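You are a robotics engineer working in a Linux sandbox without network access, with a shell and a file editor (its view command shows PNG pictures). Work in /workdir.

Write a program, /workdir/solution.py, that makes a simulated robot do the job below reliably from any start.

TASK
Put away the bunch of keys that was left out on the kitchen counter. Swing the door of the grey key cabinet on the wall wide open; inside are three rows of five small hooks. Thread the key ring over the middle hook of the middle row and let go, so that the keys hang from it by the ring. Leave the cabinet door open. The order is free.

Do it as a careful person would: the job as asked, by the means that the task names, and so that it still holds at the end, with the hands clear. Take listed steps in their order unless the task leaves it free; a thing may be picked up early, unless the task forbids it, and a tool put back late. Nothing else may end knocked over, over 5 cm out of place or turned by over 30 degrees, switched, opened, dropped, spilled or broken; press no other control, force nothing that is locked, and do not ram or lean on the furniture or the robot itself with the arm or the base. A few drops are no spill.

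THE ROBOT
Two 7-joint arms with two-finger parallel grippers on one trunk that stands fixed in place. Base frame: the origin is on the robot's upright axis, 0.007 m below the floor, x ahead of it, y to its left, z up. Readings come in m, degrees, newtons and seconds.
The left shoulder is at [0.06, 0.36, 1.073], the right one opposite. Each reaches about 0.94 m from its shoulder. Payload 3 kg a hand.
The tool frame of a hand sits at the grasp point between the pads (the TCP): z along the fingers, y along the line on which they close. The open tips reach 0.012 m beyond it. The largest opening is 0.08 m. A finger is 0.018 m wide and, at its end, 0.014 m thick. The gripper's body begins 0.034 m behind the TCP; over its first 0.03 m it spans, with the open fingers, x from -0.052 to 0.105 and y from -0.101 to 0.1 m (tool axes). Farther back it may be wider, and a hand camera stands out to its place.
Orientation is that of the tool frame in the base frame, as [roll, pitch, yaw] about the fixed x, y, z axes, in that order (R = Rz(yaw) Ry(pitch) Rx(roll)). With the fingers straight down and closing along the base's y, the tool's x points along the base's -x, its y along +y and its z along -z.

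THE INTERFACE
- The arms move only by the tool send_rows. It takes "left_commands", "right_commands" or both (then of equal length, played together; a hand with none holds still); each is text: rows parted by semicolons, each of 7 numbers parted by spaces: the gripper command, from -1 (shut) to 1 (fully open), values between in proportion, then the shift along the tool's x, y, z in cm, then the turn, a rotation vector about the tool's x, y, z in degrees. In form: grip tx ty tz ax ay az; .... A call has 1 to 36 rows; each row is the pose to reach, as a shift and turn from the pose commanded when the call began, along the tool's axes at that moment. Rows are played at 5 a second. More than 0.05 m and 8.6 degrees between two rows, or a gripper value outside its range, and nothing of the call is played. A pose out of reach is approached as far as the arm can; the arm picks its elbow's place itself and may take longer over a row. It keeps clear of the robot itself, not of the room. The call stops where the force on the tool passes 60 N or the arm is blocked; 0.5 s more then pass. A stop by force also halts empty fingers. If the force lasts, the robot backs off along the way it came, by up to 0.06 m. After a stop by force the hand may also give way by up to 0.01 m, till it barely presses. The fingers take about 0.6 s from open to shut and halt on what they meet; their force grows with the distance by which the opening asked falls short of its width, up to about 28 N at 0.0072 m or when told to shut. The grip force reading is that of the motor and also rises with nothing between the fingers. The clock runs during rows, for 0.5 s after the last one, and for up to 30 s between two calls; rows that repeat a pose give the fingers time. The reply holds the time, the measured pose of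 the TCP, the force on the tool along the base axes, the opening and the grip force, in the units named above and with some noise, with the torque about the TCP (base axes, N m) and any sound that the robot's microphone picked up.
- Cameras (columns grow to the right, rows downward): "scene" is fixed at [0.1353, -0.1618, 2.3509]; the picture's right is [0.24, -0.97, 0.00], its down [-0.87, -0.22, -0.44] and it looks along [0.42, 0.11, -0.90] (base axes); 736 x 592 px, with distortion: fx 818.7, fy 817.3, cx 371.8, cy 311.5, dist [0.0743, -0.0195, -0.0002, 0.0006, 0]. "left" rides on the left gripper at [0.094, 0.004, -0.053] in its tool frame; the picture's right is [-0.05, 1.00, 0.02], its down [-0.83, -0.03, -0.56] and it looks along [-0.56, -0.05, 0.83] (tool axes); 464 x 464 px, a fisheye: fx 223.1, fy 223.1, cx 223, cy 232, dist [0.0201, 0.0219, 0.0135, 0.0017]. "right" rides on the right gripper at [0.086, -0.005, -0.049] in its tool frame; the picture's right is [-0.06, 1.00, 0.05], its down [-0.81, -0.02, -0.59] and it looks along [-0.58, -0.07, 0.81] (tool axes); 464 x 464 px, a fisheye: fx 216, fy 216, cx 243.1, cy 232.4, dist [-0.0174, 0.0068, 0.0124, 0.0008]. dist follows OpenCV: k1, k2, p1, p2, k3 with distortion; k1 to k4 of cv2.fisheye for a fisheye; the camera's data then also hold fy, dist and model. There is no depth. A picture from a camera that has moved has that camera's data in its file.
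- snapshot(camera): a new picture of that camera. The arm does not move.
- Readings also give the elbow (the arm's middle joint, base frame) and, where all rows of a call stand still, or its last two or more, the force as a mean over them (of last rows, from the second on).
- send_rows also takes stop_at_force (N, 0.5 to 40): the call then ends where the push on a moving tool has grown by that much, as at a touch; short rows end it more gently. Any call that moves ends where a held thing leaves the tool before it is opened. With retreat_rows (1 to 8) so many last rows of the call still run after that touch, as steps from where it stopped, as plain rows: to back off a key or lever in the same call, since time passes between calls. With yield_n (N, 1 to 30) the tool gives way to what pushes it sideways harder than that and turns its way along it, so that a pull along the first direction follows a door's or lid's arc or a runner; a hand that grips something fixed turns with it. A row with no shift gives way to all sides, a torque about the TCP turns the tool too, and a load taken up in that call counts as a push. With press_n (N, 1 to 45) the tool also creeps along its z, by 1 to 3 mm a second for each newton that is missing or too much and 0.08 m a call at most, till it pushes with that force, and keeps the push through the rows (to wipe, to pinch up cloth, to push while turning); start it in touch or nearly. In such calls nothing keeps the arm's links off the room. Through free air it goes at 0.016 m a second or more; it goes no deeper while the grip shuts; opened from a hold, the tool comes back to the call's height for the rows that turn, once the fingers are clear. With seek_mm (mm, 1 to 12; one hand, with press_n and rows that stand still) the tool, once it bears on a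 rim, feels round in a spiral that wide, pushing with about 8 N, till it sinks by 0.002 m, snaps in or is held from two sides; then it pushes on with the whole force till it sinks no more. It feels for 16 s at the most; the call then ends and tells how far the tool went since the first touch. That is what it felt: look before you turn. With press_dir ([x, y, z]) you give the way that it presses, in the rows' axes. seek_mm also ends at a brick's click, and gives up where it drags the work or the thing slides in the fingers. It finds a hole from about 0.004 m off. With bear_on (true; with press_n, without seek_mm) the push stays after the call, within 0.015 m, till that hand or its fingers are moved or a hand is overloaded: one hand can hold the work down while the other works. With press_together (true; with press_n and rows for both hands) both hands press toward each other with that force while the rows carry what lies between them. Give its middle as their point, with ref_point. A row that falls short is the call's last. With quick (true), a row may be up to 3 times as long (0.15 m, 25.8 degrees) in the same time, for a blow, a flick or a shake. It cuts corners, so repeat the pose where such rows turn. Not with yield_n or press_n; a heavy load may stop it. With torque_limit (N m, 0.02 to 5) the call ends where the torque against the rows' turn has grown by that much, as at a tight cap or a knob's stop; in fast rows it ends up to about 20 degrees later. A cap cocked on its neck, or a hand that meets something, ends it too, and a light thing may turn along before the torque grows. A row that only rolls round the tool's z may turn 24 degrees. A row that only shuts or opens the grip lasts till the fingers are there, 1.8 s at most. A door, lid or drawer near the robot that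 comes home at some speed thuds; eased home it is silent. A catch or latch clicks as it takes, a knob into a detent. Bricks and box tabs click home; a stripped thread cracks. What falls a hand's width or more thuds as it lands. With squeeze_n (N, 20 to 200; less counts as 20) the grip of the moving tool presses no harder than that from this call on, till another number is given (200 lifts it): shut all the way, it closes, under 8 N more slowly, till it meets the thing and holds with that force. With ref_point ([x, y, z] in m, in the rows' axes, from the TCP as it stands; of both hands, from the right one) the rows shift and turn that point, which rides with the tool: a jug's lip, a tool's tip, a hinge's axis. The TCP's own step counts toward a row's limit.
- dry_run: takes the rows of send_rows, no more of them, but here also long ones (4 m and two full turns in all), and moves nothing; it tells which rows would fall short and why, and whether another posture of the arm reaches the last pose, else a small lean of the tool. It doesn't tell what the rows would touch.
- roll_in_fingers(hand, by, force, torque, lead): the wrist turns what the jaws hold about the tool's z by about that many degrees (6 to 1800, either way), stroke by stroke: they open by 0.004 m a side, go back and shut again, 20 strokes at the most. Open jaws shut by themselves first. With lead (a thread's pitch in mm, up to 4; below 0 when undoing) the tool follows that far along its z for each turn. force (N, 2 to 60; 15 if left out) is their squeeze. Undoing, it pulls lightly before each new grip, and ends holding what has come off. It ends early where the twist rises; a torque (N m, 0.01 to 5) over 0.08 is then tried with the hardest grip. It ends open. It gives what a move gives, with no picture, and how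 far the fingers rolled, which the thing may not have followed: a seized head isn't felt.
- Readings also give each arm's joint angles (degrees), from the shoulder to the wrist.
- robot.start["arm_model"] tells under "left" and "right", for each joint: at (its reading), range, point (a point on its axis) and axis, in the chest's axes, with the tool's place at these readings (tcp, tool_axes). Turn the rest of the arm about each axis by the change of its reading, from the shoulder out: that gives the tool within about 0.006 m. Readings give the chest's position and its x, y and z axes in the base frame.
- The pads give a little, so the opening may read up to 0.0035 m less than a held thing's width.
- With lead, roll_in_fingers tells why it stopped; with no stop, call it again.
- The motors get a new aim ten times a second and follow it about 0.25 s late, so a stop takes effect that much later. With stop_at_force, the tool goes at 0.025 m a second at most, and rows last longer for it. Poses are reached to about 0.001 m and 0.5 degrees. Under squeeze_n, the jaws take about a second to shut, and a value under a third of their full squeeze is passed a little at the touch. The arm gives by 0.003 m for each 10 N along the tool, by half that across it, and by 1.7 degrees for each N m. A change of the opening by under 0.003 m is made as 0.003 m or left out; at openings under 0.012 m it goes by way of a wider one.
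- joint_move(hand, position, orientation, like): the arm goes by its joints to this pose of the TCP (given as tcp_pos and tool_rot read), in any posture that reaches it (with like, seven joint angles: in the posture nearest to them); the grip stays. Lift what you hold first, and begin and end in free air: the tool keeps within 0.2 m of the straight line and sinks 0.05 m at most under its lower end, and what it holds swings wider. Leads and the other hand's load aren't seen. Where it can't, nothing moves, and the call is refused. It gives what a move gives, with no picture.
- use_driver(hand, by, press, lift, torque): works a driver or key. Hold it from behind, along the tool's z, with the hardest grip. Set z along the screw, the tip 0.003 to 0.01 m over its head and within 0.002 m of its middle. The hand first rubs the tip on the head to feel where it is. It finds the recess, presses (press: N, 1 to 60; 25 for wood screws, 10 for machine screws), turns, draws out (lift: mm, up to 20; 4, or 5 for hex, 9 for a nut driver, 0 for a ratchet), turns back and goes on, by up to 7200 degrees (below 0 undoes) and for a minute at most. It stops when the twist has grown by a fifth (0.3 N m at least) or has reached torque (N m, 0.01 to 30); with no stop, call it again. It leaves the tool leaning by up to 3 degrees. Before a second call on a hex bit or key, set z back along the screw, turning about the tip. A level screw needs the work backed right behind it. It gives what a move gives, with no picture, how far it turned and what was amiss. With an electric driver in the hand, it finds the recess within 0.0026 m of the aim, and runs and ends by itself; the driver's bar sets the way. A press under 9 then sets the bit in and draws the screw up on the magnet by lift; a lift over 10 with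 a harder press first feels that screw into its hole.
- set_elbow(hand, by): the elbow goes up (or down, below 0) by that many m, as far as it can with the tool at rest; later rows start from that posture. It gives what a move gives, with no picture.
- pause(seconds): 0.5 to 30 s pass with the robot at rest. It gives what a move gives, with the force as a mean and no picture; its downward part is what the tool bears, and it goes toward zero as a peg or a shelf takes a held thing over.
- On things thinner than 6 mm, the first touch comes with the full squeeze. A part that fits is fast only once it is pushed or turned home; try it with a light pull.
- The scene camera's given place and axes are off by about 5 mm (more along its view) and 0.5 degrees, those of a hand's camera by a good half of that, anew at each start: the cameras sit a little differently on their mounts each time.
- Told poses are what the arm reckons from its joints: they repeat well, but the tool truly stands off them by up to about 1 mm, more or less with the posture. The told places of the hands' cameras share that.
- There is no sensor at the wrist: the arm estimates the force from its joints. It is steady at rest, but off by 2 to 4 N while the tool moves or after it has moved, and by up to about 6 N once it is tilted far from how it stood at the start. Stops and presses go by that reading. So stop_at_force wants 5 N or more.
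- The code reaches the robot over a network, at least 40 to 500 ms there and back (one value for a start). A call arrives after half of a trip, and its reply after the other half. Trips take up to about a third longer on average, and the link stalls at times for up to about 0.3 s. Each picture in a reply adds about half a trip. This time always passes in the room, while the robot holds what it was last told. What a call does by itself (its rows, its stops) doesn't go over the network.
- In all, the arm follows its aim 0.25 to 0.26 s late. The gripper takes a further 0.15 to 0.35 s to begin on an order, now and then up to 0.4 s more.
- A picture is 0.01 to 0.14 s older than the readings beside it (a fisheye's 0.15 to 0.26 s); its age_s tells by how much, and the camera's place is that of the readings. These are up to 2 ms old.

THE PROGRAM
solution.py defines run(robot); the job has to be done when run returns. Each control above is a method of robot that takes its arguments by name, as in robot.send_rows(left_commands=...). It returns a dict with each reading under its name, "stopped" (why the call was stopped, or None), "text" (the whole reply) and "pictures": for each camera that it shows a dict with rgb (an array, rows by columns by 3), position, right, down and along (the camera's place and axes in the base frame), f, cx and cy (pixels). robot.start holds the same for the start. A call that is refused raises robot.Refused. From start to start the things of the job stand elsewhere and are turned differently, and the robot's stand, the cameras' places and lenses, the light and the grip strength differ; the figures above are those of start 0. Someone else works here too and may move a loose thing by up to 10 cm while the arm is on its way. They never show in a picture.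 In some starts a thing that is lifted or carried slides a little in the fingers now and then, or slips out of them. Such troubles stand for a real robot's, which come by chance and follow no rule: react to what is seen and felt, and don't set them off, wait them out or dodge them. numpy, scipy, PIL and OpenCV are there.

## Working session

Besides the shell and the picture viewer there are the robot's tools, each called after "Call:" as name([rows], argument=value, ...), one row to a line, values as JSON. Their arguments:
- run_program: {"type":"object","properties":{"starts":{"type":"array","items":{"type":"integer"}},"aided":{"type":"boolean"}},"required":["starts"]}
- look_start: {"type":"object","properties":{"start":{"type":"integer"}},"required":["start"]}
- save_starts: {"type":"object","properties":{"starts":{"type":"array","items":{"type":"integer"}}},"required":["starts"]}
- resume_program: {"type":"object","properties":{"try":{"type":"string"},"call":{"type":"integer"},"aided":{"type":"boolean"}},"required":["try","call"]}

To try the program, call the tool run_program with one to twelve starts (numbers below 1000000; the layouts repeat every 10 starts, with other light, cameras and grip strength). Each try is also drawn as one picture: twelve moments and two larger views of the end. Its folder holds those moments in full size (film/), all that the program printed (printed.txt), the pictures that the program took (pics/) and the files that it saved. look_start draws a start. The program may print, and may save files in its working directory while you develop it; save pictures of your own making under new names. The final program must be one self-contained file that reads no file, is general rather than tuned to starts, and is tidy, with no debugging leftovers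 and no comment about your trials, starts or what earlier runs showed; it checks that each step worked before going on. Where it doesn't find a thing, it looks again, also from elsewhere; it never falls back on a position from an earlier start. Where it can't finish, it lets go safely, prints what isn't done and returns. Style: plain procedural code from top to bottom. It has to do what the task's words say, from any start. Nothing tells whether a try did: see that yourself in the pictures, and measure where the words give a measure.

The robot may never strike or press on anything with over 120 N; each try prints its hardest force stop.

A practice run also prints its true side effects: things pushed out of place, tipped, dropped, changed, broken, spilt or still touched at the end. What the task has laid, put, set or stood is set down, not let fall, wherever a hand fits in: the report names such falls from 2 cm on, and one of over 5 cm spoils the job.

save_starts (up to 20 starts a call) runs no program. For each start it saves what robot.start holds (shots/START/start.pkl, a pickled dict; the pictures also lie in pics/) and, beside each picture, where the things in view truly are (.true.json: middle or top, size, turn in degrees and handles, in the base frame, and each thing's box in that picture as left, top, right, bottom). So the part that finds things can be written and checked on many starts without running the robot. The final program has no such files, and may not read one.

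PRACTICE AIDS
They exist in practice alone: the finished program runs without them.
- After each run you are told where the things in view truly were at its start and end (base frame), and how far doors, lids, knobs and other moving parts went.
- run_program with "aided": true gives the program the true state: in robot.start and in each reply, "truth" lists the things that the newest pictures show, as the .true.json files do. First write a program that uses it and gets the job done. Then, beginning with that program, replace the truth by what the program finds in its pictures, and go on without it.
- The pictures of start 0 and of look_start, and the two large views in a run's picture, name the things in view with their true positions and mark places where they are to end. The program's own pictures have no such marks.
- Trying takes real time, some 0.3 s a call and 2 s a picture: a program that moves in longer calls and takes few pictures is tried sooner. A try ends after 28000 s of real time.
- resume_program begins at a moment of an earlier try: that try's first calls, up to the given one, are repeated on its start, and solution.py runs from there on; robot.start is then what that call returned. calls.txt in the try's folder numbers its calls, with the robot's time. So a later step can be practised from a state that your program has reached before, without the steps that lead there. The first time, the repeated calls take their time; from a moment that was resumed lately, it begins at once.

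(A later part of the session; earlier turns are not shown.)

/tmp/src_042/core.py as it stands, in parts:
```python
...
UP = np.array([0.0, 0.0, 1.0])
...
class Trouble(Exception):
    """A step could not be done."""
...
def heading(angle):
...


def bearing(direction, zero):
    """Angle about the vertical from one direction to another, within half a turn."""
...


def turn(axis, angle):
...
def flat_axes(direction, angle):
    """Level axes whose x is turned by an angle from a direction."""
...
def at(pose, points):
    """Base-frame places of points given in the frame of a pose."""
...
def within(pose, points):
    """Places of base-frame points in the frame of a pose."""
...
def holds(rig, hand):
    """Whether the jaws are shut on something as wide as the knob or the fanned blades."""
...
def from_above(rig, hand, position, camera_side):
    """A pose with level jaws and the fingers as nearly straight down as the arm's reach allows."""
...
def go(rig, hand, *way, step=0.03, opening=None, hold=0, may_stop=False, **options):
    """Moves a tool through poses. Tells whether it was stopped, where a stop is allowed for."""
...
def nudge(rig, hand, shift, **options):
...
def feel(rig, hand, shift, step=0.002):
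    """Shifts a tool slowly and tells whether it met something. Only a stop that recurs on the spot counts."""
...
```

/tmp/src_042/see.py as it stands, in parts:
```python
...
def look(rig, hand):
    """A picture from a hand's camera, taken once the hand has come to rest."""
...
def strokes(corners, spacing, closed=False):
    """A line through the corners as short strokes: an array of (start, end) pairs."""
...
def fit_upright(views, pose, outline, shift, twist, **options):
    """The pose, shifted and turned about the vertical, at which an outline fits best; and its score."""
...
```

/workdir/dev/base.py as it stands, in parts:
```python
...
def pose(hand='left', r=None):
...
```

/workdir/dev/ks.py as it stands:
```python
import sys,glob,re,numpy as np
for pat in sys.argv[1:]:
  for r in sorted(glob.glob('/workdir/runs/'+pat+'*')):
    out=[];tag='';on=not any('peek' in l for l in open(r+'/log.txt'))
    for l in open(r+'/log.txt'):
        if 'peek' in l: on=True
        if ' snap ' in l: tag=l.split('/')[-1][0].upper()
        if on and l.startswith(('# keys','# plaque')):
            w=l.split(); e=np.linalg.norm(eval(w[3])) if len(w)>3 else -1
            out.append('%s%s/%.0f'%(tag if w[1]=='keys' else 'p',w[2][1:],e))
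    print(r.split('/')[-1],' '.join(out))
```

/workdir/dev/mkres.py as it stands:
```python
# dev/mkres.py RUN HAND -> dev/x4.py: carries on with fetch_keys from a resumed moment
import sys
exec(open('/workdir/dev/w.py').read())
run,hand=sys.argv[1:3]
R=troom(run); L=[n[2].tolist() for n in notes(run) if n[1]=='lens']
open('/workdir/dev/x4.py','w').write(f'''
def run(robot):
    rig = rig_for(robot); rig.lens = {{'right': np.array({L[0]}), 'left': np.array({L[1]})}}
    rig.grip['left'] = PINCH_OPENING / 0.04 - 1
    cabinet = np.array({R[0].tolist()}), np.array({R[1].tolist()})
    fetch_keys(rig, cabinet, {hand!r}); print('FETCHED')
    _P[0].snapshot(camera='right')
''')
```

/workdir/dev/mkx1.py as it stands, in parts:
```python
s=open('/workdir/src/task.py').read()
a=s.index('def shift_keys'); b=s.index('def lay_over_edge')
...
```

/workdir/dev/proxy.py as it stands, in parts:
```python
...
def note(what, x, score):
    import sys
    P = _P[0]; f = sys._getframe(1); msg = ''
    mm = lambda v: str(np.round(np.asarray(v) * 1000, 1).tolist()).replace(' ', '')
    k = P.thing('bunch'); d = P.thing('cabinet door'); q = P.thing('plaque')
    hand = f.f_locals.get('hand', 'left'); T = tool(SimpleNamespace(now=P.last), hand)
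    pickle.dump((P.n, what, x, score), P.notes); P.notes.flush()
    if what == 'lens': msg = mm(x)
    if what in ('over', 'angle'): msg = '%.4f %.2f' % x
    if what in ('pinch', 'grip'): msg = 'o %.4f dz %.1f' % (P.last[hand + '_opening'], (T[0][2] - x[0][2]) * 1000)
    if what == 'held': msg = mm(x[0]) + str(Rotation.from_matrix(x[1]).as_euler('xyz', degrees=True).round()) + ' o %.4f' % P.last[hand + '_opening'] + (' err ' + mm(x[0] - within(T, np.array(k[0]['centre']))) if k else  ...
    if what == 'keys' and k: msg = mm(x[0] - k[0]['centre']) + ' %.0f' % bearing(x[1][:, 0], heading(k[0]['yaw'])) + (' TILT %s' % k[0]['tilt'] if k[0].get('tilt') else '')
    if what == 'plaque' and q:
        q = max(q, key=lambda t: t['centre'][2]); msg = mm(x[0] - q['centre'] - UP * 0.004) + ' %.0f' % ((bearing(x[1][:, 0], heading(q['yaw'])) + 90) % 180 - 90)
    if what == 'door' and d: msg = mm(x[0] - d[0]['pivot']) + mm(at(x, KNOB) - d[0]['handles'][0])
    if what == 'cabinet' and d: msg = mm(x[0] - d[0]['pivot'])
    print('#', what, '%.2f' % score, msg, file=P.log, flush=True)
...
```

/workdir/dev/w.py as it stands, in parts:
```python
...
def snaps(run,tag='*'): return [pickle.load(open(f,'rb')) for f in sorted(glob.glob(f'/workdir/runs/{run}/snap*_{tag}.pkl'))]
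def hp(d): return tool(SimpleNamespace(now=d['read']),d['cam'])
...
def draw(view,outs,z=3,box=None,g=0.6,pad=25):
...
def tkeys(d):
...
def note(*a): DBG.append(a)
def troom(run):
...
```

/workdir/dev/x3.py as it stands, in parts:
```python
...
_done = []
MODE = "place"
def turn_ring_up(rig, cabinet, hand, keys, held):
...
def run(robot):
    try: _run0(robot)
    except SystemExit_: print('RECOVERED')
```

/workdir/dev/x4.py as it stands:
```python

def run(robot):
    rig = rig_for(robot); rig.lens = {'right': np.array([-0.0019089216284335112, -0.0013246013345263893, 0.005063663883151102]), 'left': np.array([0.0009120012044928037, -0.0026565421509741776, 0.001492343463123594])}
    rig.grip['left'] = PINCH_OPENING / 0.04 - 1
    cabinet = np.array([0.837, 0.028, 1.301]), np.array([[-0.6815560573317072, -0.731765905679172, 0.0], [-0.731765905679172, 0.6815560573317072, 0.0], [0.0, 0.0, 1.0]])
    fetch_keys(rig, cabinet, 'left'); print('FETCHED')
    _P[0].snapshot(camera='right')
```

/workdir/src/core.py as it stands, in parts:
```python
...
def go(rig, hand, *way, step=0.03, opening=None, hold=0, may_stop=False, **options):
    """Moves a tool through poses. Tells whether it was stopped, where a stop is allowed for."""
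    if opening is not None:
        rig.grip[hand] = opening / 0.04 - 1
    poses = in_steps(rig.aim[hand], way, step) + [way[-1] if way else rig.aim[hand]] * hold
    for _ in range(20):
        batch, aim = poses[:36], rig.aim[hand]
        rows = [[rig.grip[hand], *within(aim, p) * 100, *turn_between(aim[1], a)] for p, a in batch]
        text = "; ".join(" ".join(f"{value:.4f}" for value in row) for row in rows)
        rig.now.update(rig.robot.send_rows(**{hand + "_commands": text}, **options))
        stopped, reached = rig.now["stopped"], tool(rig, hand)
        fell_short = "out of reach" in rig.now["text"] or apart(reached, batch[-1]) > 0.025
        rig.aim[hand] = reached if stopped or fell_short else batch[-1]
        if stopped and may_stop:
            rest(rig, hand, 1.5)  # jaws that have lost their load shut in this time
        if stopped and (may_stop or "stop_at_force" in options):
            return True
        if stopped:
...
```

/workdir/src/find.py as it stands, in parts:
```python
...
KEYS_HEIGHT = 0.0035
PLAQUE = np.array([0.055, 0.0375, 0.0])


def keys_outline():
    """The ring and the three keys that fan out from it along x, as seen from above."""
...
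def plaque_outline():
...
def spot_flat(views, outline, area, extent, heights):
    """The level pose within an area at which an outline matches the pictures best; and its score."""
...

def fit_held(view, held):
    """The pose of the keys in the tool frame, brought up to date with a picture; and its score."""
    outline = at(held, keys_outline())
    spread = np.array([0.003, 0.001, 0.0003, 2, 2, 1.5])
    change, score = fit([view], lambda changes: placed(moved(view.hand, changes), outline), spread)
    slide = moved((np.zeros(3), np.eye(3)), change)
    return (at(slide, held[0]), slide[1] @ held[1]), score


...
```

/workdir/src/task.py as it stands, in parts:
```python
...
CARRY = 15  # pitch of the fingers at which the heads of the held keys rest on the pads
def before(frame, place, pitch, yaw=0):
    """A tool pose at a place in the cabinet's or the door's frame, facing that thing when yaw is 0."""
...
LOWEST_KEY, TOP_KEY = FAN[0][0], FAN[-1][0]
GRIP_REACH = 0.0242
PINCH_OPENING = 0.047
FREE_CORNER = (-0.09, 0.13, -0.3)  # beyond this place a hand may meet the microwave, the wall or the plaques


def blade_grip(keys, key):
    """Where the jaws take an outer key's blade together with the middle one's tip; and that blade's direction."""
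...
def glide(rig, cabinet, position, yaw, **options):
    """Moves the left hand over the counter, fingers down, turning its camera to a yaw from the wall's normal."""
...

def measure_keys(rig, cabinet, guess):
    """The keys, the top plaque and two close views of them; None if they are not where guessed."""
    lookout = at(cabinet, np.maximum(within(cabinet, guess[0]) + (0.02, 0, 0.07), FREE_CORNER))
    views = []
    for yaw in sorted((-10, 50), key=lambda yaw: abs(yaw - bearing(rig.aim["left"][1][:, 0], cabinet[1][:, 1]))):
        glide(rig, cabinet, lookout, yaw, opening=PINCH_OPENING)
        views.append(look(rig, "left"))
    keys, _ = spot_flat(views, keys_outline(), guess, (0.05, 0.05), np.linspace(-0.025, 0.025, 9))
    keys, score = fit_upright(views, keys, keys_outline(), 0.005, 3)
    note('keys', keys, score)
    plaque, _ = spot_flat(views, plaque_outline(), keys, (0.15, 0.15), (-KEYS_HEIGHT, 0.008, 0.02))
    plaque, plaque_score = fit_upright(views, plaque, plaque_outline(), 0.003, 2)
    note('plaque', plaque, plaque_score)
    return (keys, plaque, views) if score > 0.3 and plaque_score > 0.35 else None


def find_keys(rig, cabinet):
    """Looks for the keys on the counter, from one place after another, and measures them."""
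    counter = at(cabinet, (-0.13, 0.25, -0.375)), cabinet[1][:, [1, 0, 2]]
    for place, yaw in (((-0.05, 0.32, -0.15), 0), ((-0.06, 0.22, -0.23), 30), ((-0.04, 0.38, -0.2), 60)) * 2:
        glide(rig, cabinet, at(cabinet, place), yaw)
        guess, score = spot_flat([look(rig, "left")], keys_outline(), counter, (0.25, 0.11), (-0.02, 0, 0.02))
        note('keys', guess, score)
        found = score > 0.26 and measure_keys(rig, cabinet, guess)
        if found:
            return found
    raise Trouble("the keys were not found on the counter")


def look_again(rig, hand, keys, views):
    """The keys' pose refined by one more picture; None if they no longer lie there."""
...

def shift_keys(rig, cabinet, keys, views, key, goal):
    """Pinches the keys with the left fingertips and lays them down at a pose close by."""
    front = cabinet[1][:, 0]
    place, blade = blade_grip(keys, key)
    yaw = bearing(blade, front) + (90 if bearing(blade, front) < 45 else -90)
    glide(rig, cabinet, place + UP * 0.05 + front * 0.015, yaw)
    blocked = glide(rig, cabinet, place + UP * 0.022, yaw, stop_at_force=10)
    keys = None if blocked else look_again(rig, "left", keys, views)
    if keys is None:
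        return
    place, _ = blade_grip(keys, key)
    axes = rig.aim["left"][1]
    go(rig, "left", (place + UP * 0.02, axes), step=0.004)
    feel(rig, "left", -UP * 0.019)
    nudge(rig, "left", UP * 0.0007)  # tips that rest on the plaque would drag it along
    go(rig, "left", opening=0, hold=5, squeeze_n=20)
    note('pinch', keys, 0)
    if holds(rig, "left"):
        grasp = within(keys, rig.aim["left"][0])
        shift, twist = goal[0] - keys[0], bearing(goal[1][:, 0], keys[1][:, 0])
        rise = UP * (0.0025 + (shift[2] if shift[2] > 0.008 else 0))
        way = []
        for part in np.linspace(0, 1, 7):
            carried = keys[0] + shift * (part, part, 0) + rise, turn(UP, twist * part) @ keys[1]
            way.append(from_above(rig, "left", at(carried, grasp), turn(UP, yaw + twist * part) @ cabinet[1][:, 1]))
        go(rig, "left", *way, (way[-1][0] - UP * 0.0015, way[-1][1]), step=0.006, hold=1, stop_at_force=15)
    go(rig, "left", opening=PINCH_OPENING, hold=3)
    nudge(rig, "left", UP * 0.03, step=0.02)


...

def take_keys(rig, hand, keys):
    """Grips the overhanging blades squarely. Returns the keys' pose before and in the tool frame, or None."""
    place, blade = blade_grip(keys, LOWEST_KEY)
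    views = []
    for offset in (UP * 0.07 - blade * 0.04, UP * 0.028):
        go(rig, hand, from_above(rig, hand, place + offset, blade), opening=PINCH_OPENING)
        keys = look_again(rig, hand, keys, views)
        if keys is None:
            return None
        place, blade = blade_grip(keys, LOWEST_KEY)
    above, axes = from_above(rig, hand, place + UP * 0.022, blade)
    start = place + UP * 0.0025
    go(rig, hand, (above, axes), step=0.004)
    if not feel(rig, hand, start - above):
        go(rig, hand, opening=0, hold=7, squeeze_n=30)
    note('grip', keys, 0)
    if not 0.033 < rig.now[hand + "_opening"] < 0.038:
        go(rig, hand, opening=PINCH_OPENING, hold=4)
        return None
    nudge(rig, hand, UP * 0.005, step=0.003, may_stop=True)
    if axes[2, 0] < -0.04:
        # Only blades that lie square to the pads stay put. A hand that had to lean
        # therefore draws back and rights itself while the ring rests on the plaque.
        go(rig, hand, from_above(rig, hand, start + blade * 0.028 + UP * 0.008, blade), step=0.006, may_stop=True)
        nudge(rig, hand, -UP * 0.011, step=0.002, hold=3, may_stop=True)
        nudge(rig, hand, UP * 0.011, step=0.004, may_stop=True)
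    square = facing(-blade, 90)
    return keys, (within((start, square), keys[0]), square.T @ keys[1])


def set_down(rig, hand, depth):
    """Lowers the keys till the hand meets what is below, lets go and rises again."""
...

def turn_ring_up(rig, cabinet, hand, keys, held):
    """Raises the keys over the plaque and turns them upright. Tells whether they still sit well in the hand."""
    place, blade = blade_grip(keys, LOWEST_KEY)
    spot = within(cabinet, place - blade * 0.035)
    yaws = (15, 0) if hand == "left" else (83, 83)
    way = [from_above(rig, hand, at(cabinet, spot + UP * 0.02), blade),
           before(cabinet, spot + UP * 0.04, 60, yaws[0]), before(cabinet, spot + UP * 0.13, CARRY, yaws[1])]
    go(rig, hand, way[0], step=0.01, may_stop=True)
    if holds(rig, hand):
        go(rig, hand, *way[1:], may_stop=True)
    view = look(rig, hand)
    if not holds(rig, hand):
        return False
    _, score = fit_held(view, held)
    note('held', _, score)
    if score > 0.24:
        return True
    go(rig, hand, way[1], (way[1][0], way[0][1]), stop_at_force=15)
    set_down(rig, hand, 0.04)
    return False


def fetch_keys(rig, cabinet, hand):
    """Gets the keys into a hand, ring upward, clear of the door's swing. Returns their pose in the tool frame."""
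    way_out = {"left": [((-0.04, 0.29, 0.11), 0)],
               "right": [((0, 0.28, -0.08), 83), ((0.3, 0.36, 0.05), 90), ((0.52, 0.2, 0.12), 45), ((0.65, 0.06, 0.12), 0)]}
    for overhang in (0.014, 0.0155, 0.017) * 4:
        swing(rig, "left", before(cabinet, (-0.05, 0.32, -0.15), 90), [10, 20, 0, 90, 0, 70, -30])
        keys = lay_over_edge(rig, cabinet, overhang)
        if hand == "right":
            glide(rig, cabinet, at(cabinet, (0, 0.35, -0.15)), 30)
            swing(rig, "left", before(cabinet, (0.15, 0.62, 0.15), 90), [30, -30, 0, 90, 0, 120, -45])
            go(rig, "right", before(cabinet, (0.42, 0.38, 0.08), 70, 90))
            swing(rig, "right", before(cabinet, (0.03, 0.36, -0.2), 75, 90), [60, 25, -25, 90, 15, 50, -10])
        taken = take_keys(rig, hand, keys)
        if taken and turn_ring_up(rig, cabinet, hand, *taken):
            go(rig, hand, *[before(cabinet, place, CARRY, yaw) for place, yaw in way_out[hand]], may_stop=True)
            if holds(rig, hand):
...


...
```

```bash
cd /workdir && python - <<'EOF'
s=open('src/find.py').read()
s=s.replace('''def fit_held(view, held):''','''def on_plaques(cabinet, keys):
    return within(cabinet, keys[0])[2] > COUNTER_TOP + 0.015


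def plaque_ledge(views, cabinet, keys):
    """The middle of the top plaque's front edge, at the height of the keys on it, with x pointing outward."""
    plaque, _ = spot_flat(views, plaque_outline(), keys, (0.07, 0.07), [-KEYS_HEIGHT])
    plaque, score = fit_upright(views, plaque, plaque_outline(), 0.003, 2)
    note('plaque', plaque, score)
    side = max(range(0, 360, 90), key=lambda side: plaque[1] @ heading(side) @ cabinet[1][:, 0])
    return (at(plaque, heading(side) * PLAQUE + UP * KEYS_HEIGHT), plaque[1] @ turn(UP, side)), score


def counter_ledge(views, cabinet, keys):
    """The like for keys on the bare counter: the nearest place on its front edge that is clear of the plaques."""
    plaque, _ = spot_flat(views, plaque_outline(), keys, (0.16, 0.16), [0.02])
    _, distance, height = within(cabinet, keys[0])
    gap = distance - within(cabinet, plaque[0])[1]
    distance += math.copysign(max(0, 0.125 - abs(gap)), gap)
    ledge = at(cabinet, (COUNTER_FRONT, distance, height)), flat_axes(cabinet[1][:, 0], 0)
    edge = strokes([(0, -0.08, -KEYS_HEIGHT), (0, 0.08, -KEYS_HEIGHT)], 0.004)
    return fit_upright(views, ledge, edge, (0.003, 0, 0), 1)


def fit_held(view, held):''')
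s=s.replace('''PLAQUE = np.array([0.055, 0.0375, 0.0])
''','''PLAQUE = np.array([0.055, 0.0375, 0.0])
COUNTER_FRONT, COUNTER_TOP = -0.033, -0.39
''')
open('src/find.py','w').write(s)

s=open('src/task.py').read()
a=s.index("def measure_keys"); b=s.index("def find_keys")
s=s[:a]+'''def measure_keys(rig, cabinet, guess):
    """The keys, a ledge of what they lie on and two close views; None if they are not near the guessed place."""
    lookout = at(cabinet, np.maximum(within(cabinet, guess) + (0.02, 0, 0.07), FREE_CORNER))
    views = []
    for yaw in sorted((-10, 50), key=lambda yaw: abs(yaw - bearing(rig.aim["left"][1][:, 0], cabinet[1][:, 1]))):
        glide(rig, cabinet, lookout, yaw, opening=PINCH_OPENING)
        views.append(look(rig, "left"))
    keys, _ = spot_flat(views, keys_outline(), (guess, np.eye(3)), (0.05, 0.05), np.linspace(-0.025, 0.025, 11))
    keys, score = fit_upright(views, keys, keys_outline(), 0.005, 3)
    note('keys', keys, score)
    ledge, ledge_score = (plaque_ledge if on_plaques(cabinet, keys) else counter_ledge)(views, cabinet, keys)
    note('ledge', within(cabinet, ledge[0]), ledge_score)
    return (keys, ledge, views) if score > 0.4 and ledge_score > 0.3 else None


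'''+s[b:]
s=s.replace("measure_keys(rig, cabinet, guess)\n        if found","measure_keys(rig, cabinet, guess[0])\n        if found")
a=s.index("def shift_keys"); b=s.index("def take_keys")
s=s[:a]+'''def drag_keys(rig, cabinet, keys, goal):
    """Slides the keys along the counter and then across it to a place, with the shut left hand bearing on them."""
    start = np.maximum(within(cabinet, keys[0]), (-0.17, 0.04, -1))
    if not glide(rig, cabinet, at(cabinet, start + UP * 0.06), 90, opening=0, stop_at_force=10):
        feel(rig, "left", -UP * 0.055, step=0.004)
        end = within(cabinet, goal)
        height = within(cabinet, rig.aim["left"][0])[2]
        way = [from_above(rig, "left", at(cabinet, (x, end[1], height)), cabinet[1][:, 0]) for x in (start[0], end[0])]
        go(rig, "left", *way, step=0.006, press_n=7, press_dir=(-rig.aim["left"][1][2]).tolist(), may_stop=True)
    nudge(rig, "left", UP * 0.04)


def shift_keys(rig, cabinet, keys, views, key, goal):
    """Pinches the keys with the left fingertips and lays them down at a pose close by. Returns where it left them."""
    front = cabinet[1][:, 0]
    place, blade = blade_grip(keys, key)
    yaw = bearing(blade, front) + (90 if bearing(blade, front) < 45 else -90)
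    glide(rig, cabinet, place + UP * 0.05 + front * 0.015, yaw)
    blocked = glide(rig, cabinet, place + UP * 0.022, yaw, stop_at_force=10)
    keys = None if blocked else look_again(rig, "left", keys, views)
    if keys is not None:
        place, _ = blade_grip(keys, key)
        go(rig, "left", (place + UP * 0.02, rig.aim["left"][1]), step=0.004)
        feel(rig, "left", -UP * 0.019)
        nudge(rig, "left", UP * 0.0007)  # tips that rest on the plaque would drag it along
        go(rig, "left", opening=0, hold=5, squeeze_n=20)
        note('pinch', keys, 0)
    if holds(rig, "left"):
        grasp = within(keys, rig.aim["left"][0])
        shift, twist = goal[0] - keys[0], bearing(goal[1][:, 0], keys[1][:, 0])
        way = []
        for part in np.linspace(0, 1, 7):
            carried = keys[0] + shift * (part, part, 0) + UP * 0.0025, turn(UP, twist * part) @ keys[1]
            way.append(from_above(rig, "left", at(carried, grasp), turn(UP, yaw + twist * part) @ cabinet[1][:, 1]))
        go(rig, "left", *way, (way[-1][0] - UP * 0.0015, way[-1][1]), step=0.006, hold=1, stop_at_force=15)
    go(rig, "left", opening=PINCH_OPENING, hold=3)
    nudge(rig, "left", UP * 0.03, step=0.02)


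def lay_over_edge(rig, cabinet, overhang):
    """Lays the keys so that the lowest one's blade juts out over a ledge. Returns their pose."""
    found = None
    for _ in range(10):
        keys, ledge, views = found or find_keys(rig, cabinet)
        out = ledge[1][:, 0]
        place, blade = blade_grip(keys, LOWEST_KEY)
        depth, aside, _ = within(ledge, keys[0])
        note('over', (within(ledge, place)[0], bearing(blade, out)), 0)
        if not on_plaques(cabinet, keys) and (depth < -0.08 or abs(aside) > 0.025):
            goal = at(ledge, (-0.05, 0, 0))
            drag_keys(rig, cabinet, keys, goal)
        elif within(ledge, place)[0] > overhang - 0.004 + 0.037 * abs(np.cross(blade, out)[2]):
            return keys
        elif -120 < bearing(blade_grip(keys, TOP_KEY)[1], cabinet[1][:, 0]) < -20:
            goal = at(ledge, (-0.03, -0.008, 0))
            shift_keys(rig, cabinet, keys, views, TOP_KEY, (goal, flat_axes(cabinet[1][:, 0], -TOP_KEY)))
        else:
            goal = at(ledge, (overhang - GRIP_REACH, -0.012, 0))
            shift_keys(rig, cabinet, keys, views, LOWEST_KEY, (goal, flat_axes(out, -LOWEST_KEY)))
        found = measure_keys(rig, cabinet, goal)
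    raise Trouble("the keys could not be laid ready for a firm grip")


'''+s[b:]
s=s.replace(" Returns where it left them.","")
s=s.replace('''    spot = within(cabinet, place - blade * 0.035)
    yaws = (15, 0) if hand == "left" else (83, 83)
    way = [from_above(rig, hand, at(cabinet, spot + UP * 0.02), blade),
           before(cabinet, spot + UP * 0.04, 60, yaws[0]), before(cabinet, spot + UP * 0.13, CARRY, yaws[1])]
''','''    x, y, z = within(cabinet, place - blade * 0.035)
    yaws = (15, 0) if hand == "left" else (83, 83)
    way = [from_above(rig, hand, at(cabinet, (x, y, z + 0.02)), blade),
           before(cabinet, (x, y, COUNTER_TOP + 0.067), 60, yaws[0]),
           before(cabinet, (x, y, COUNTER_TOP + 0.157), CARRY, yaws[1])]
''')
open('src/task.py','w').write(s)
s=open('dev/proxy.py').read()
s=s.replace("    if what == 'lens': msg","    if what in ('lens', 'ledge'): msg")
open('dev/proxy.py','w').write(s)
EOF
cat > dev/e13.py <<'EOF'
exec(open('/workdir/dev/w.py').read())
cv2.setNumThreads(1)
for run in ['045_start61','045_start65','045_start66','042_start44','042_start48','042_start47']:
    VV=views(run,'measure_keys'); R=troom(run); out=[]
    for (d0,v0),(d1,v1) in list(zip(VV[::2],VV[1::2]))[:9:2]:
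        tk=tkeys(d1); k=within(R,tk[0]); k[2]=-0.387
        l,s=counter_ledge([v0,v1],R,(at(R,k),tk[1]))
        out.append('%.1f/%.2f'%(within(R,l[0])[0]*1000,s))
    print(run,out, np.cross(R[1][:,0],UP)@R[1][:,1], within(R,tkeys(VV[-1][0])[0]))
EOF
python dev/e13.py
```

```text
045_start61 ['-30.1/0.70', '-31.0/0.48', '-31.3/0.48'] 1.0000000000000002 [-0.0781  0.3156 -0.363 ]
045_start65 ['-33.3/0.55', '-30.5/0.59', '-30.6/0.57', '-30.3/0.65', '-30.4/0.61'] 1.0 [-0.1167  0.1732 -0.386 ]
045_start66 ['-32.8/0.54', '-32.3/0.45', '-31.8/0.58', '-32.2/0.50', '-32.1/0.44'] 1.0 [-0.0949  0.4123 -0.387 ]
042_start44 ['-29.5/0.88', '-30.1/0.38'] 1.0000000000000002 [-0.0899  0.2875 -0.362 ]
042_start48 ['-28.6/0.53', '-29.2/0.58'] 0.9999999999999998 [-0.0766  0.1479 -0.363 ]
042_start47 ['-29.8/1.01', '-31.8/0.51'] 1.0000000000000004 [-0.0627  0.1329 -0.362 ]
```

```bash
cd /workdir && sed -i 's/COUNTER_TOP = -0.033, -0.39/COUNTER_TOP = -0.031, -0.39/' src/find.py && sed -i "s/except SystemExit_: print('RECOVERED')/except SystemExit_: print('RECOVERED')\n    _P[0].snapshot(camera='right')/" dev/x3.py && dev/mk dev/x3.py
```

```text
1024 solution.py
```

Call:
run_program(starts=[65,66,62], aided=true)

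```text
start 65: the program ran to its end; ended at 327 s after 165 calls; force stops 0; side effects: none; picture: runs/053_start65/film.png
truly, at the start (base frame, m): key cabinet door middle [0.683, -0.109, 1.306], turned to 15.3 degrees (shut 0.0, open 105.0); bunch of keys middle [0.724, 0.248, 0.944], turned -34.0 degrees; middle third key hook top [0.739, -0.177, 1.315], turned -139.0 degrees
truly, at the end (base frame, m): key cabinet door middle [0.665, -0.052, 1.306], turned to 38.3 degrees (shut 0.0, open 105.0); bunch of keys middle [0.772, 0.068, 0.92], turned -109.0 degrees; middle third key hook top [0.739, -0.177, 1.315], turned -139.0 degrees; blank pine plaque middle [0.727, 0.247, 0.936], turned -48.0 degrees; blank pine plaque middle [0.725, 0.244, 0.928], turned -49.0 degrees; blank pine plaque middle [0.725, 0.244, 0.92], turned 131.0 degrees; microwave door middle [0.833, 0.316, 1.068], turned to 0.0 degrees (shut 0.0, open 100.0); teaspoon middle [0.555, 0.521, 0.924], turned 149.0 degrees; coffee machine switch middle [0.724, 0.588, 0.935], turned to -7.0 degrees (shut -7.0, open 7.0); microwave time dial middle [0.975, 0.116, 1.073], turned to -0.0 degrees (shut 0.0, open 330.0); microwave stop button middle [0.967, 0.138, 0.966], slid to -0.0 (shut 0.0, open 0.002); coffee jug middle [0.727, 0.668, 1.022], turned -138.0 degrees; microwave turntable middle [0.974, 0.429, 0.965], turned to 0.0 degrees (shut 0.0, open 90.0); printed mug middle [0.458, 0.651, 0.964], turned -104.0 degrees
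truly, parts that move: key cabinet door turns from 0 (shut) to 105 (open) degrees: 15.3 at the start, 15.3 to 50.5 on the way, 38.3 at the end; microwave door turns from 0 (shut) to 100 (open) degrees: 0 at the start, 0 to 0 on the way, 0 at the end; microwave time dial turns from 0 (shut) to 330 (open) degrees: -0 at the start, -0 to -0 on the way, -0 at the end; microwave stop button slides from 0 (shut) to 2 (open) mm: -0 at the start, -0 to -0 on the way, -0 at the end; microwave start button slides from 0 (shut) to 2 (open) mm: -0 at the start, -0 to -0 on the way, -0 at the end; coffee machine switch turns from -7 (shut) to 7 (open) degrees: -7 at the start, -7 to -7 on the way, -7 at the end; microwave turntable turns from 0 (shut) to 90 (open) degrees: 0 at the start, 0 to 0 on the way, 0 at the end; right counter cupboard door turns from 0 (shut) to 94 (open) degrees: 0 at the start, 0 to 0 on the way, 0 at the end
placed [ 0.0174 -0.1197  0.    ] -0.060465424266411105
call 63
Stopping: the keys were not found on the counter.
Not done: the cabinet door is not seen wide open.
Not done: the keys do not hang on the middle hook.
cpu 49

start 66: the program ran to its end; ended at 485 s after 274 calls; force stops 0; side effects: none; picture: runs/053_start66/film.png
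truly, at the start (base frame, m): key cabinet door middle [0.662, -0.12, 1.291], turned to 16.6 degrees (shut 0.0, open 105.0); bunch of keys middle [0.696, 0.243, 0.928], turned 130.0 degrees; middle third key hook top [0.72, -0.19, 1.299], turned -138.0 degrees
truly, at the end (base frame, m): key cabinet door middle [0.645, -0.036, 1.291], turned to 49.8 degrees (shut 0.0, open 105.0); bunch of keys middle [0.575, 0.301, 0.904], turned -125.0 degrees; middle third key hook top [0.72, -0.19, 1.299], turned -138.0 degrees; blank pine plaque middle [0.702, 0.243, 0.921], turned -47.0 degrees; blank pine plaque middle [0.7, 0.242, 0.913], turned -45.0 degrees; blank pine plaque middle [0.7, 0.242, 0.905], turned 135.0 degrees; teaspoon middle [0.52, 0.481, 0.908], turned 121.0 degrees; microwave door middle [0.809, 0.304, 1.052], turned to 0.0 degrees (shut 0.0, open 100.0); coffee machine switch middle [0.699, 0.574, 0.919], turned to -7.0 degrees (shut -7.0, open 7.0); coffee jug middle [0.701, 0.654, 1.006], turned -138.0 degrees; printed mug middle [0.368, 0.663, 0.948], turned -128.0 degrees; microwave turntable middle [0.95, 0.417, 0.949], turned to 0.0 degrees (shut 0.0, open 90.0)
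truly, parts that move: key cabinet door turns from 0 (shut) to 105 (open) degrees: 16.6 at the start, 16.6 to 49.8 on the way, 49.8 at the end; microwave door turns from 0 (shut) to 100 (open) degrees: 0 at the start, 0 to 0 on the way, 0 at the end; microwave time dial turns from 0 (shut) to 330 (open) degrees: -0 at the start, -0 to -0 on the way, -0 at the end; microwave stop button slides from 0 (shut) to 2 (open) mm: -0 at the start, -0 to -0 on the way, -0 at the end; microwave start button slides from 0 (shut) to 2 (open) mm: -0 at the start, -0 to -0 on the way, -0 at the end; coffee machine switch turns from -7 (shut) to 7 (open) degrees: -7 at the start, -7 to -7 on the way, -7 at the end; microwave turntable turns from 0 (shut) to 90 (open) degrees: 0 at the start, 0 to 0 on the way, 0 at the end; right counter cupboard door turns from 0 (shut) to 94 (open) degrees: 0 at the start, 0 to 0 on the way, 0 at the end
placed [-0.0004  0.1058  0.    ] -15.305537866968322
call 81
Stopping: the keys could not be laid ready for a firm grip.
Not done: the cabinet door is not seen wide open.
Not done: the keys do not hang on the middle hook.
cpu 72

start 62: the program ran to its end; ended at 332 s after 159 calls; force stops 0; side effects: none; picture: runs/053_start62/film.png
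truly, at the start (base frame, m): key cabinet door middle [0.714, -0.059, 1.301], turned to 14.3 degrees (shut 0.0, open 105.0); bunch of keys middle [0.737, 0.274, 0.938], turned -38.0 degrees
truly, at the end (base frame, m): key cabinet door middle [0.687, 0.03, 1.301], turned to 50.4 degrees (shut 0.0, open 105.0); bunch of keys middle [0.586, 0.316, 0.914], turned -103.0 degrees; middle third key hook top [0.775, -0.119, 1.31], turned -133.0 degrees; blank pine plaque middle [0.732, 0.272, 0.931], turned -53.0 degrees; blank pine plaque middle [0.732, 0.272, 0.923], turned -54.0 degrees; blank pine plaque middle [0.732, 0.272, 0.915], turned 126.0 degrees; microwave door middle [0.821, 0.38, 1.062], turned to 0.0 degrees (shut 0.0, open 100.0); teaspoon middle [0.521, 0.556, 0.918], turned 80.0 degrees; coffee machine switch middle [0.688, 0.64, 0.929], turned to -7.0 degrees (shut -7.0, open 7.0); microwave stop button middle [0.972, 0.216, 0.96], slid to -0.0 (shut 0.0, open 0.002); printed mug middle [0.391, 0.673, 0.958], turned -140.0 degrees; microwave time dial middle [0.982, 0.194, 1.068], turned to -0.0 degrees (shut 0.0, open 330.0); microwave turntable middle [0.952, 0.506, 0.959], turned to 0.0 degrees (shut 0.0, open 90.0); coffee jug middle [0.683, 0.72, 1.017], turned -133.0 degrees
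truly, parts that move: key cabinet door turns from 0 (shut) to 105 (open) degrees: 14.3 at the start, 14.3 to 50.4 on the way, 50.4 at the end; microwave door turns from 0 (shut) to 100 (open) degrees: 0 at the start, 0 to 0 on the way, 0 at the end; microwave time dial turns from 0 (shut) to 330 (open) degrees: -0 at the start, -0 to -0 on the way, -0 at the end; microwave stop button slides from 0 (shut) to 2 (open) mm: -0 at the start, -0 to -0 on the way, -0 at the end; coffee machine switch turns from -7 (shut) to 7 (open) degrees: -7 at the start, -7 to -7 on the way, -7 at the end; microwave start button slides from 0 (shut) to 2 (open) mm: -0 at the start, -0 to -0 on the way, -0 at the end; microwave turntable turns from 0 (shut) to 90 (open) degrees: 0 at the start, 0 to 0 on the way, 0 at the end; right counter cupboard door turns from 0 (shut) to 94 (open) degrees: 0 at the start, 0 to 0 on the way, 0 at the end
placed [-0.0048  0.098   0.    ] -58.76001126529593
call 63
Stopping: the keys were not found on the counter.
Not done: the cabinet door is not seen wide open.
Not done: the keys do not hang on the middle hook.
cpu 51
```

```bash
cd /workdir && python dev/sm.py 053; python dev/ks.py 053
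```

```text
62 ov-40/76 P35.8/9.3 ov15/1 G35.8/2.5 STOP@59:feel STOP@60:feel ov-70/-65 STOP@77:feel STOP@78:feel ov-38/-67 P35.8/9.2 | l0.98 d0.65 k0.37 p0.75 
65 ov-36/75 P35.7/9.7 ov13/1 G35.7/2.9 STOP@59:feel STOP@60:feel ov-56/1 STOP@77:feel STOP@78:feel ov-40/-2 P35.7/10.5 LOST@96:shift_keys ov-44/-27 P35.7/9.6 | l1.01 d0.63 k0.22 p0.76 
66 ov-48/-124 P34.8/9.5 ov-16/-65 P35.5/9.3 ov14/1 G35.4/2.9 STOP@77:feel STOP@78:feel ov-79/-12 STOP@95:feel STOP@96:feel ov-27/-12 P35.5/10.0 LOST@114:shift_keys ov-31/-25 P35.5/9.9 LOST@132:shift_keys ov-35/-35 ov-41/-29 P35.5/10.5 LOST@180:shift_keys ov-46/-38 P35.5/10.9 LOST@198:shift_keys ov-51/-42 P35.5/9.5 ov16/-0 STOP@235:feel STOP@236:feel ov-24/-0 STOP@246:feel STOP@247:feel ov-25/-0 P35.5/9.4 LOST@265:shift_keys | l0.97 d0.52 k-0.03 p0.69 
053_start62 F.41/13 M.54/1 M.57/1 L.49/1 M.55/1 F.46/8 M.54/1 F.46/9 M.56/1 F.38/8 M.55/1 F.47/12 M.53/1 F.45/9 M.55/0 F.37/13 M.57/1
053_start65 F.38/15 M.50/2 M.51/2 L.45/1 M.47/2 L.46/1 M.52/2 F.29/14 M.60/2 F.35/14 M.52/2 F.23/18 F.29/13 M.60/2 F.33/13 M.58/2 F.22/18
053_start66 F.40/8 M.47/1 M.56/1 L.38/1 M.49/2 L.36/2 M.47/1 F.53/12 M.54/1 L0.03/54 M.14/92 F.52/12 M.53/1 L.38/1 M.42/1 L.42/1 M.37/1 F.52/9 M.54/1 L.43/1 M.51/1 M.63/1 M.57/2 L.35/2 M.48/2
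```

```bash
cd /workdir && for r in 62 65 66; do grep "# ledge" runs/053_start$r/log.txt | awk '{printf "%s%s ", $3,$4}'; echo; done; grep -E "shift_keys|pinch" runs/053_start66/log.txt | grep -v " snap " | sed -E 's/ send_rows//; s/[a-z_]+\///g; s/ q \[[^]]*\]//; s/, /,/g; s/\(left hand\).*//; s/ left t [0-9.]+//' | cut -c1-150 | awk '$1>=108 && $1<=132 || /pinch/' | head -30;  cat > /tmp/a.py <<'EOF'
exec(open('/workdir/dev/w.py').read())
ims=[]
for run in ('053_start62','053_start65'):
  VV=views(run,'measure_keys'); R=troom(run)
  for d,v in VV[-2:]:
    k=within(R,tkeys(d)[0]); print(k)
    im=draw(v,[at(R,strokes([(-0.031,k[1]-.08,-0.39),(-0.031,k[1]+.08,-0.39)],0.01))],z=1)[60:400,60:400].copy(); ims.append(im)
cv2.imwrite('/workdir/v/a.png',np.hstack(ims)[...,::-1])
EOF
python /tmp/a.py
```

```text
0.85[-68.6,250.1,-363.7] 0.75[-70.1,249.4,-364.0] 0.57[-27.9,368.8,-387.2] 0.34[-28.0,368.7,-386.9] 0.24[-27.4,379.7,-387.9] 0.27[-27.6,379.7,-388.1] 0.24[-27.3,379.9,-387.5] 0.27[-27.6,379.8,-387.6] 0.26[-27.4,379.6,-388.0] 0.22[-27.3,379.8,-387.3] 0.22[-27.2,379.8,-387.5] 
0.77[-79.7,273.2,-362.9] 0.76[-79.2,274.6,-361.8] 0.63[-29.0,149.5,-386.7] 0.56[-28.8,103.1,-386.4] 0.31[-29.0,97.6,-386.4] 0.27[-29.1,109.0,-386.9] 0.25[-28.9,108.9,-386.6] 0.23[-28.9,109.0,-386.7] 0.23[-28.8,108.9,-387.0] 0.25[-28.9,109.0,-387.0] 
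0.78[-86.7,280.1,-363.0] 0.73[-87.0,280.6,-362.9] 0.69[-88.0,282.3,-361.5] 0.61[-29.9,402.8,-387.4] 0.44[-30.1,403.2,-387.0] 0.37[-30.3,405.0,-387.3] 0.29[-30.0,406.8,-387.1] 0.44[-30.3,407.0,-387.1] 0.41[-30.4,395.4,-415.5] 0.40[-29.9,460.4,-387.6] 0.38[-30.2,462.3,-387.4] 0.34[-30.2,464.6,-387.5] 0.54[-29.1,464.4,-387.6] 0.33[-30.2,376.3,-387.7] 0.42[-30.1,402.5,-387.6] 0.42[-30.0,401.8,-387.8] 0.36[-30.3,408.2,-387.7] 
# pinch 0.00 o 0.0348 dz 9.5
# pinch 0.00 o 0.0355 dz 9.3
109 shift_keys p [0.5678,0.2874,0.9238] F [0.9,0.0,0.3] o 0.0473 0.1  
110 feel p [0.5682,0.2875,0.913] F [2.1,-1.6,-0.2] o 0.0474 0.0 stopped in row 9 
111 feel p [0.5682,0.2874,0.913] F [1.7,-1.4,0.0] o 0.0473 0.0 stopped in row 3 
112 shift_keys p [0.5682,0.2873,0.914] F [2.5,-0.7,-0.4] o 0.0473 0.0  
113 shift_keys p [0.5684,0.2873,0.9137] F [2.7,-1.7,1.9] o 0.0355 18.2  
# pinch 0.00 o 0.0355 dz 10.0
114 shift_keys p [0.5647,0.2851,0.9157] F [1.8,-1.1,-0.7] o 0.0287 0.1 stopped in row 3 
115 shift_keys p [0.5647,0.2852,0.9157] F [1.9,-1.0,-0.8] o 0.0467 0.1  
116 shift_keys p [0.5643,0.2853,0.9457] F [1.1,-1.3,0.1] o 0.0467 0.1  
123 glide p [0.554,0.287,0.9534] F [-0.6,-1.4,0.2] o 0.0467 0.0  
124 glide p [0.5651,0.2969,0.9254] F [0.1,-0.8,0.8] o 0.0467 0.0  
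127 shift_keys p [0.5645,0.296,0.9244] F [-0.3,-0.6,0.9] o 0.0467 0.1  
128 feel p [0.5646,0.2956,0.9129] F [0.8,-1.4,0.7] o 0.0467 0.0 stopped in row 9 
129 feel p [0.5645,0.2959,0.9129] F [1.5,-0.5,2.8] o 0.0467 0.1 stopped in row 3 
130 shift_keys p [0.5645,0.2958,0.9138] F [1.6,-0.7,0.3] o 0.0467 0.0  
131 shift_keys p [0.5646,0.2958,0.9142] F [1.6,-0.4,0.5] o 0.0355 17.6  
# pinch 0.00 o 0.0355 dz 9.9
132 shift_keys p [0.5598,0.2925,0.9155] F [2.1,0.0,0.7] o 0.0287 0.1 stopped in row 3 
# pinch 0.00 o 0.0355 dz 10.5
# pinch 0.00 o 0.0355 dz 10.9
# pinch 0.00 o 0.0355 dz 9.5
# pinch 0.00 o 0.0355 dz 9.4
[-0.0397  0.38   -0.387 ]
[-0.0397  0.38   -0.387 ]
[-0.0378  0.1056 -0.386 ]
[-0.0378  0.1056 -0.386 ]
```

View /workdir/v/a.png

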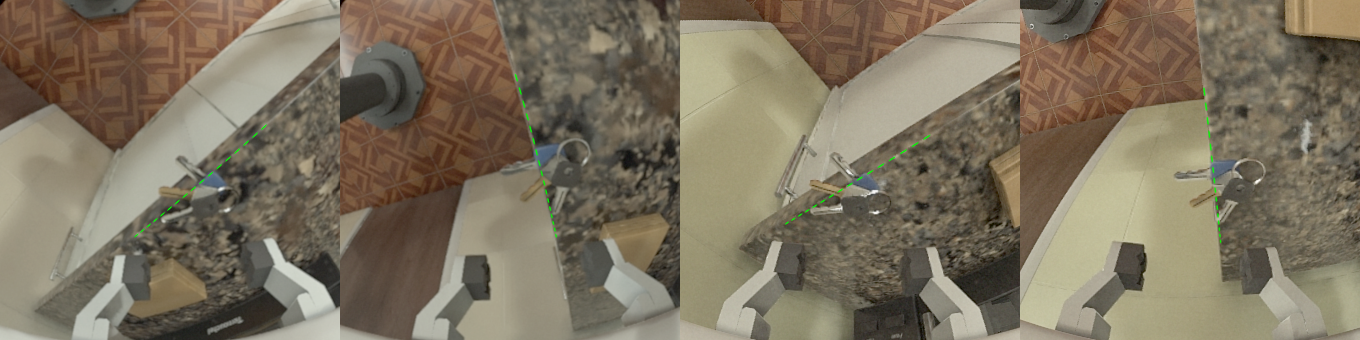

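```bash
cd /workdir && python - <<'EOF'
s=open('src/find.py').read()
s=s.replace('''    return fit_upright(views, ledge, edge, (0.003, 0, 0), 1)
''','''    from_inside = min(views, key=lambda view: within(ledge, view.pose[0])[0])
    return fit_upright([from_inside], ledge, edge, (0.003, 0, 0), 1)
''').replace("COUNTER_TOP = -0.031,","COUNTER_TOP = -0.03,")
open('src/find.py','w').write(s)
s=open('src/task.py').read()
s=s.replace('''    lookout = at(cabinet, np.maximum(within(cabinet, guess) + (0.02, 0, 0.07), FREE_CORNER))
''','''    lookout = at(cabinet, np.clip(within(cabinet, guess) + (0.02, 0, 0.07), *FREE_AIR))
''').replace('''FREE_CORNER = (-0.09, 0.13, -0.3)  # beyond this place a hand may meet the microwave, the wall or the plaques
''','''FREE_AIR = (-0.09, 0.13, -0.3), (-0.06, 0.55, -0.28)  # over the counter, clear of the microwave and the wall
''')
s=s.replace('''    keys = None if blocked else look_again(rig, "left", keys, views)
    if keys is not None:
''','''    lift = UP * (0.0025 if on_plaques(cabinet, keys) else 0)  # tips that rest on a plaque would drag it along
    keys = None if blocked else look_again(rig, "left", keys, views)
    if keys is not None:
''').replace('''nudge(rig, "left", UP * 0.0007)  # tips that rest on the plaque would drag it along''','''nudge(rig, "left", 0.28 * lift)''').replace("(part, part, 0) + UP * 0.0025,","(part, part, 0) + lift,").replace("way[-1][0] - UP * 0.0015,","way[-1][0] - 0.6 * lift,")
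open('src/task.py','w').write(s)
EOF
python dev/mkres.py 053_start66 left && sed -i "s/^    fetch_keys/    nudge(rig, 'left', UP * 0.1); fetch_keys/" dev/x4.py && dev/mk dev/xs.py dev/x4.py
```

```text
1009 solution.py
```

Call:
resume_program(try="runs/053_start66", call=81, aided=true)

```text
start 66: the program ran to its end; ended at 251 s after 57 calls; force stops 1, the hardest at 69 N; side effects: house keys is still touched; picture: runs/054_start66/film.png
truly, at the start (base frame, m): key cabinet door middle [0.662, -0.12, 1.291], turned to 16.6 degrees (shut 0.0, open 105.0); bunch of keys middle [0.696, 0.243, 0.928], turned 130.0 degrees; middle third key hook top [0.72, -0.19, 1.299], turned -138.0 degrees
truly, at the end (base frame, m): key cabinet door middle [0.645, -0.036, 1.291], turned to 49.8 degrees (shut 0.0, open 105.0); bunch of keys middle [0.635, 0.189, 1.425], turned -162.0 degrees; middle third key hook top [0.72, -0.19, 1.299], turned -138.0 degrees; microwave door middle [0.809, 0.304, 1.052], turned to 0.0 degrees (shut 0.0, open 100.0)
truly, parts that move: key cabinet door turns from 0 (shut) to 105 (open) degrees: 16.6 at the start, 16.6 to 49.8 on the way, 49.8 at the end; microwave door turns from 0 (shut) to 100 (open) degrees: 0 at the start, 0 to 0 on the way, 0 at the end; microwave time dial turns from 0 (shut) to 330 (open) degrees: -0 at the start, -0 to -0 on the way, -0 at the end; microwave stop button slides from 0 (shut) to 2 (open) mm: -0 at the start, -0 to -0 on the way, -0 at the end; microwave start button slides from 0 (shut) to 2 (open) mm: -0 at the start, -0 to -0 on the way, -0 at the end; coffee machine switch turns from -7 (shut) to 7 (open) degrees: -7 at the start, -7 to -7 on the way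, -7 at the end; microwave turntable turns from 0 (shut) to 90 (open) degrees: 0 at the start, 0 to 0 on the way, 0 at the end; right counter cupboard door turns from 0 (shut) to 94 (open) degrees: 0 at the start, 0 to 0 on the way, 0 at the end
FETCHED
cpu 12
```

```bash
cd /workdir && python dev/sm.py 054; python dev/ks.py 054; grep "# ledge" runs/054*/log.txt | awk '{printf "%s%s ", $3,$4}'
```

```text
66 ov-79/-13 STOP@13:feel STOP@14:feel ov-27/-13 P35.5/9.0 ov13/-0 G35.4/1.8 STOP@51:turn_ring_up held0.67[-1.1,-0.2,1.6] | k0.36 
054_start66 F.40/13 M.46/2 M.57/2 L.36/2 M.56/1 L.56/1 L.42/1
0.92[-31.7,399.5,-388.1] 0.80[-31.9,399.2,-387.4] 0.74[-31.8,409.4,-388.2] 
```

```bash
cd /workdir && grep -E "^(49|5[0-7]) " runs/054*/log.txt | sed -E 's/ send_rows//; s/[a-z_]+\///g; s/, /,/g' | cut -c1-330; cat > /tmp/a.py <<'EOF'
exec(open('/workdir/dev/w.py').read())
R=troom('053_start66')
for d in snaps('054_start66','turn_ring_up'):
    T=hp(d); print(within(R,T[0]), (R[1].T@T[1]).T.round(2), within(R,np.array(d['read']['left_elbow'])), within(R,np.array([0.06,0.36,1.073])))
for run in ['042_start%d'%i for i in range(40,50)]:
  R=troom(run)
  E=[(within(R,np.array(d['read'][d['cam']+'_elbow'])),d['tag'].split('/')[-1]) for d in snaps(run) if 'fetch' in d['tag']]
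  print(run,min(E,key=lambda e:e[0][2]))
EOF
python /tmp/a.py; ls runs/054*/film
```

```text
49 take_keys left t 236.2 p [0.5343,0.2647,0.9056] F [0.6,-0.7,2.4] o 0.0354 26.9 q [20,5,-8,140,2,35,52]  
50 take_keys left t 237.4 p [0.534,0.2647,0.9106] F [0.2,-1.8,-0.7] o 0.0354 26.8 q [20,4,-8,140,1,36,52]  
51 turn_ring_up left t 239.2 p [0.5375,0.2675,0.9118] F [-4.5,-4.5,1.1] o 0.0354 27.1 q [19,5,-8,138,4,40,49] stopped in row 4 (left hand): the force on the tool passed its limit at 69 N (the readings are from after the stop); the commanded pose is now the measured one stops so far: 1,the hardest at 69 N
53 turn_ring_up left t 245.9 p [0.5606,0.2884,1.0584] F [-0.4,-0.7,0.2] o 0.0354 27.5 q [27,-14,-30,149,107,47,-140]  stops so far: 1,the hardest at 69 N
55 snap 11 turn_ring_up
56 fetch_keys left t 251.0 p [0.6292,0.1933,1.401] F [-2.4,-1.8,-0.7] o 0.0354 27.2 q [27,-18,-12,114,68,32,-78]  stops so far: 1,the hardest at 69 N
57 snap 12 
[-0.0533  0.4068 -0.233 ] [[ 0.    0.26 -0.97]
 [-1.   -0.   -0.  ]
 [ 0.   -0.97 -0.26]] [0.2326 0.8192 0.106 ] [ 0.2682  0.7963 -0.218 ]
042_start40 (array([ 0.4475,  0.3257, -0.1352]), 'look_again')
042_start41 (array([0.1422, 0.6867, 0.0569]), 'look_again')
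042_start42 (array([ 0.1631,  0.5887, -0.007 ]), 'look_again')
042_start43 (array([0.1334, 0.647 , 0.0529]), 'look_again')
042_start44 (array([ 0.3875,  0.3303, -0.121 ]), 'look_again')
042_start45 (array([ 0.163 ,  0.6096, -0.0031]), 'look_again')
042_start46 (array([0.1623, 0.6393, 0.048 ]), 'look_again')
042_start47 (array([-0.0636,  0.7015, -0.0729]), 'turn_ring_up')
042_start48 (array([0.2525, 0.6914, 0.074 ]), 'find_keys')
042_start49 (array([ 0.4442,  0.2957, -0.1391]), 'look_again')
00_0s.png
01_21s.png
02_34s.png
03_50s.png
04_71s.png
05_92s.png
06_105s.png
07_130s.png
08_161s.png
09_193s.png
10_216s.png
11_251s.png
```

```bash
cd /workdir && python - <<'EOF'
s=open('src/task.py').read()
a=s.index("def turn_ring_up"); b=s.index("def fetch_keys")
s=s[:a]+'''def turn_ring_up(rig, cabinet, hand, keys, held):
    """Raises the keys, brings them in over the counter and turns them upright. Tells whether they still sit well."""
    place, blade = blade_grip(keys, LOWEST_KEY)
    level = [from_above(rig, hand, place + shift, blade) for shift in (UP * 0.016, UP * 0.02 - blade * 0.035)]
    x, y, _ = within(cabinet, level[1][0])
    halfway = before(cabinet, (x, y, COUNTER_TOP + 0.067), 60, 15 if hand == "left" else 83)
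    upright = before(cabinet, (x, y, COUNTER_TOP + 0.157), CARRY, 0 if hand == "left" else 83)
    go(rig, hand, *level, step=0.01, may_stop=True)
    if holds(rig, hand):
        go(rig, hand, halfway, upright, may_stop=True)
    view = look(rig, hand)
    if not holds(rig, hand):
        return False
    _, score = fit_held(view, held)
    note('held', _, score)
    if score > 0.28:
        return True
    go(rig, hand, halfway, (halfway[0], level[1][1]), stop_at_force=15)
    set_down(rig, hand, 0.07)
    return False


'''+s[b:]
open('src/task.py','w').write(s)
s=open('dev/x3.py').read()
s=s.replace('''    go(rig, hand, way[0], step=0.01''','''    go(rig, hand, from_above(rig, hand, place + UP * 0.016, blade), way[0], step=0.01''').replace('MODE = "place"','MODE = "drop"')
open('dev/x3.py','w').write(s)
EOF
dev/mk dev/x3.py
```

```text
1025 solution.py
```

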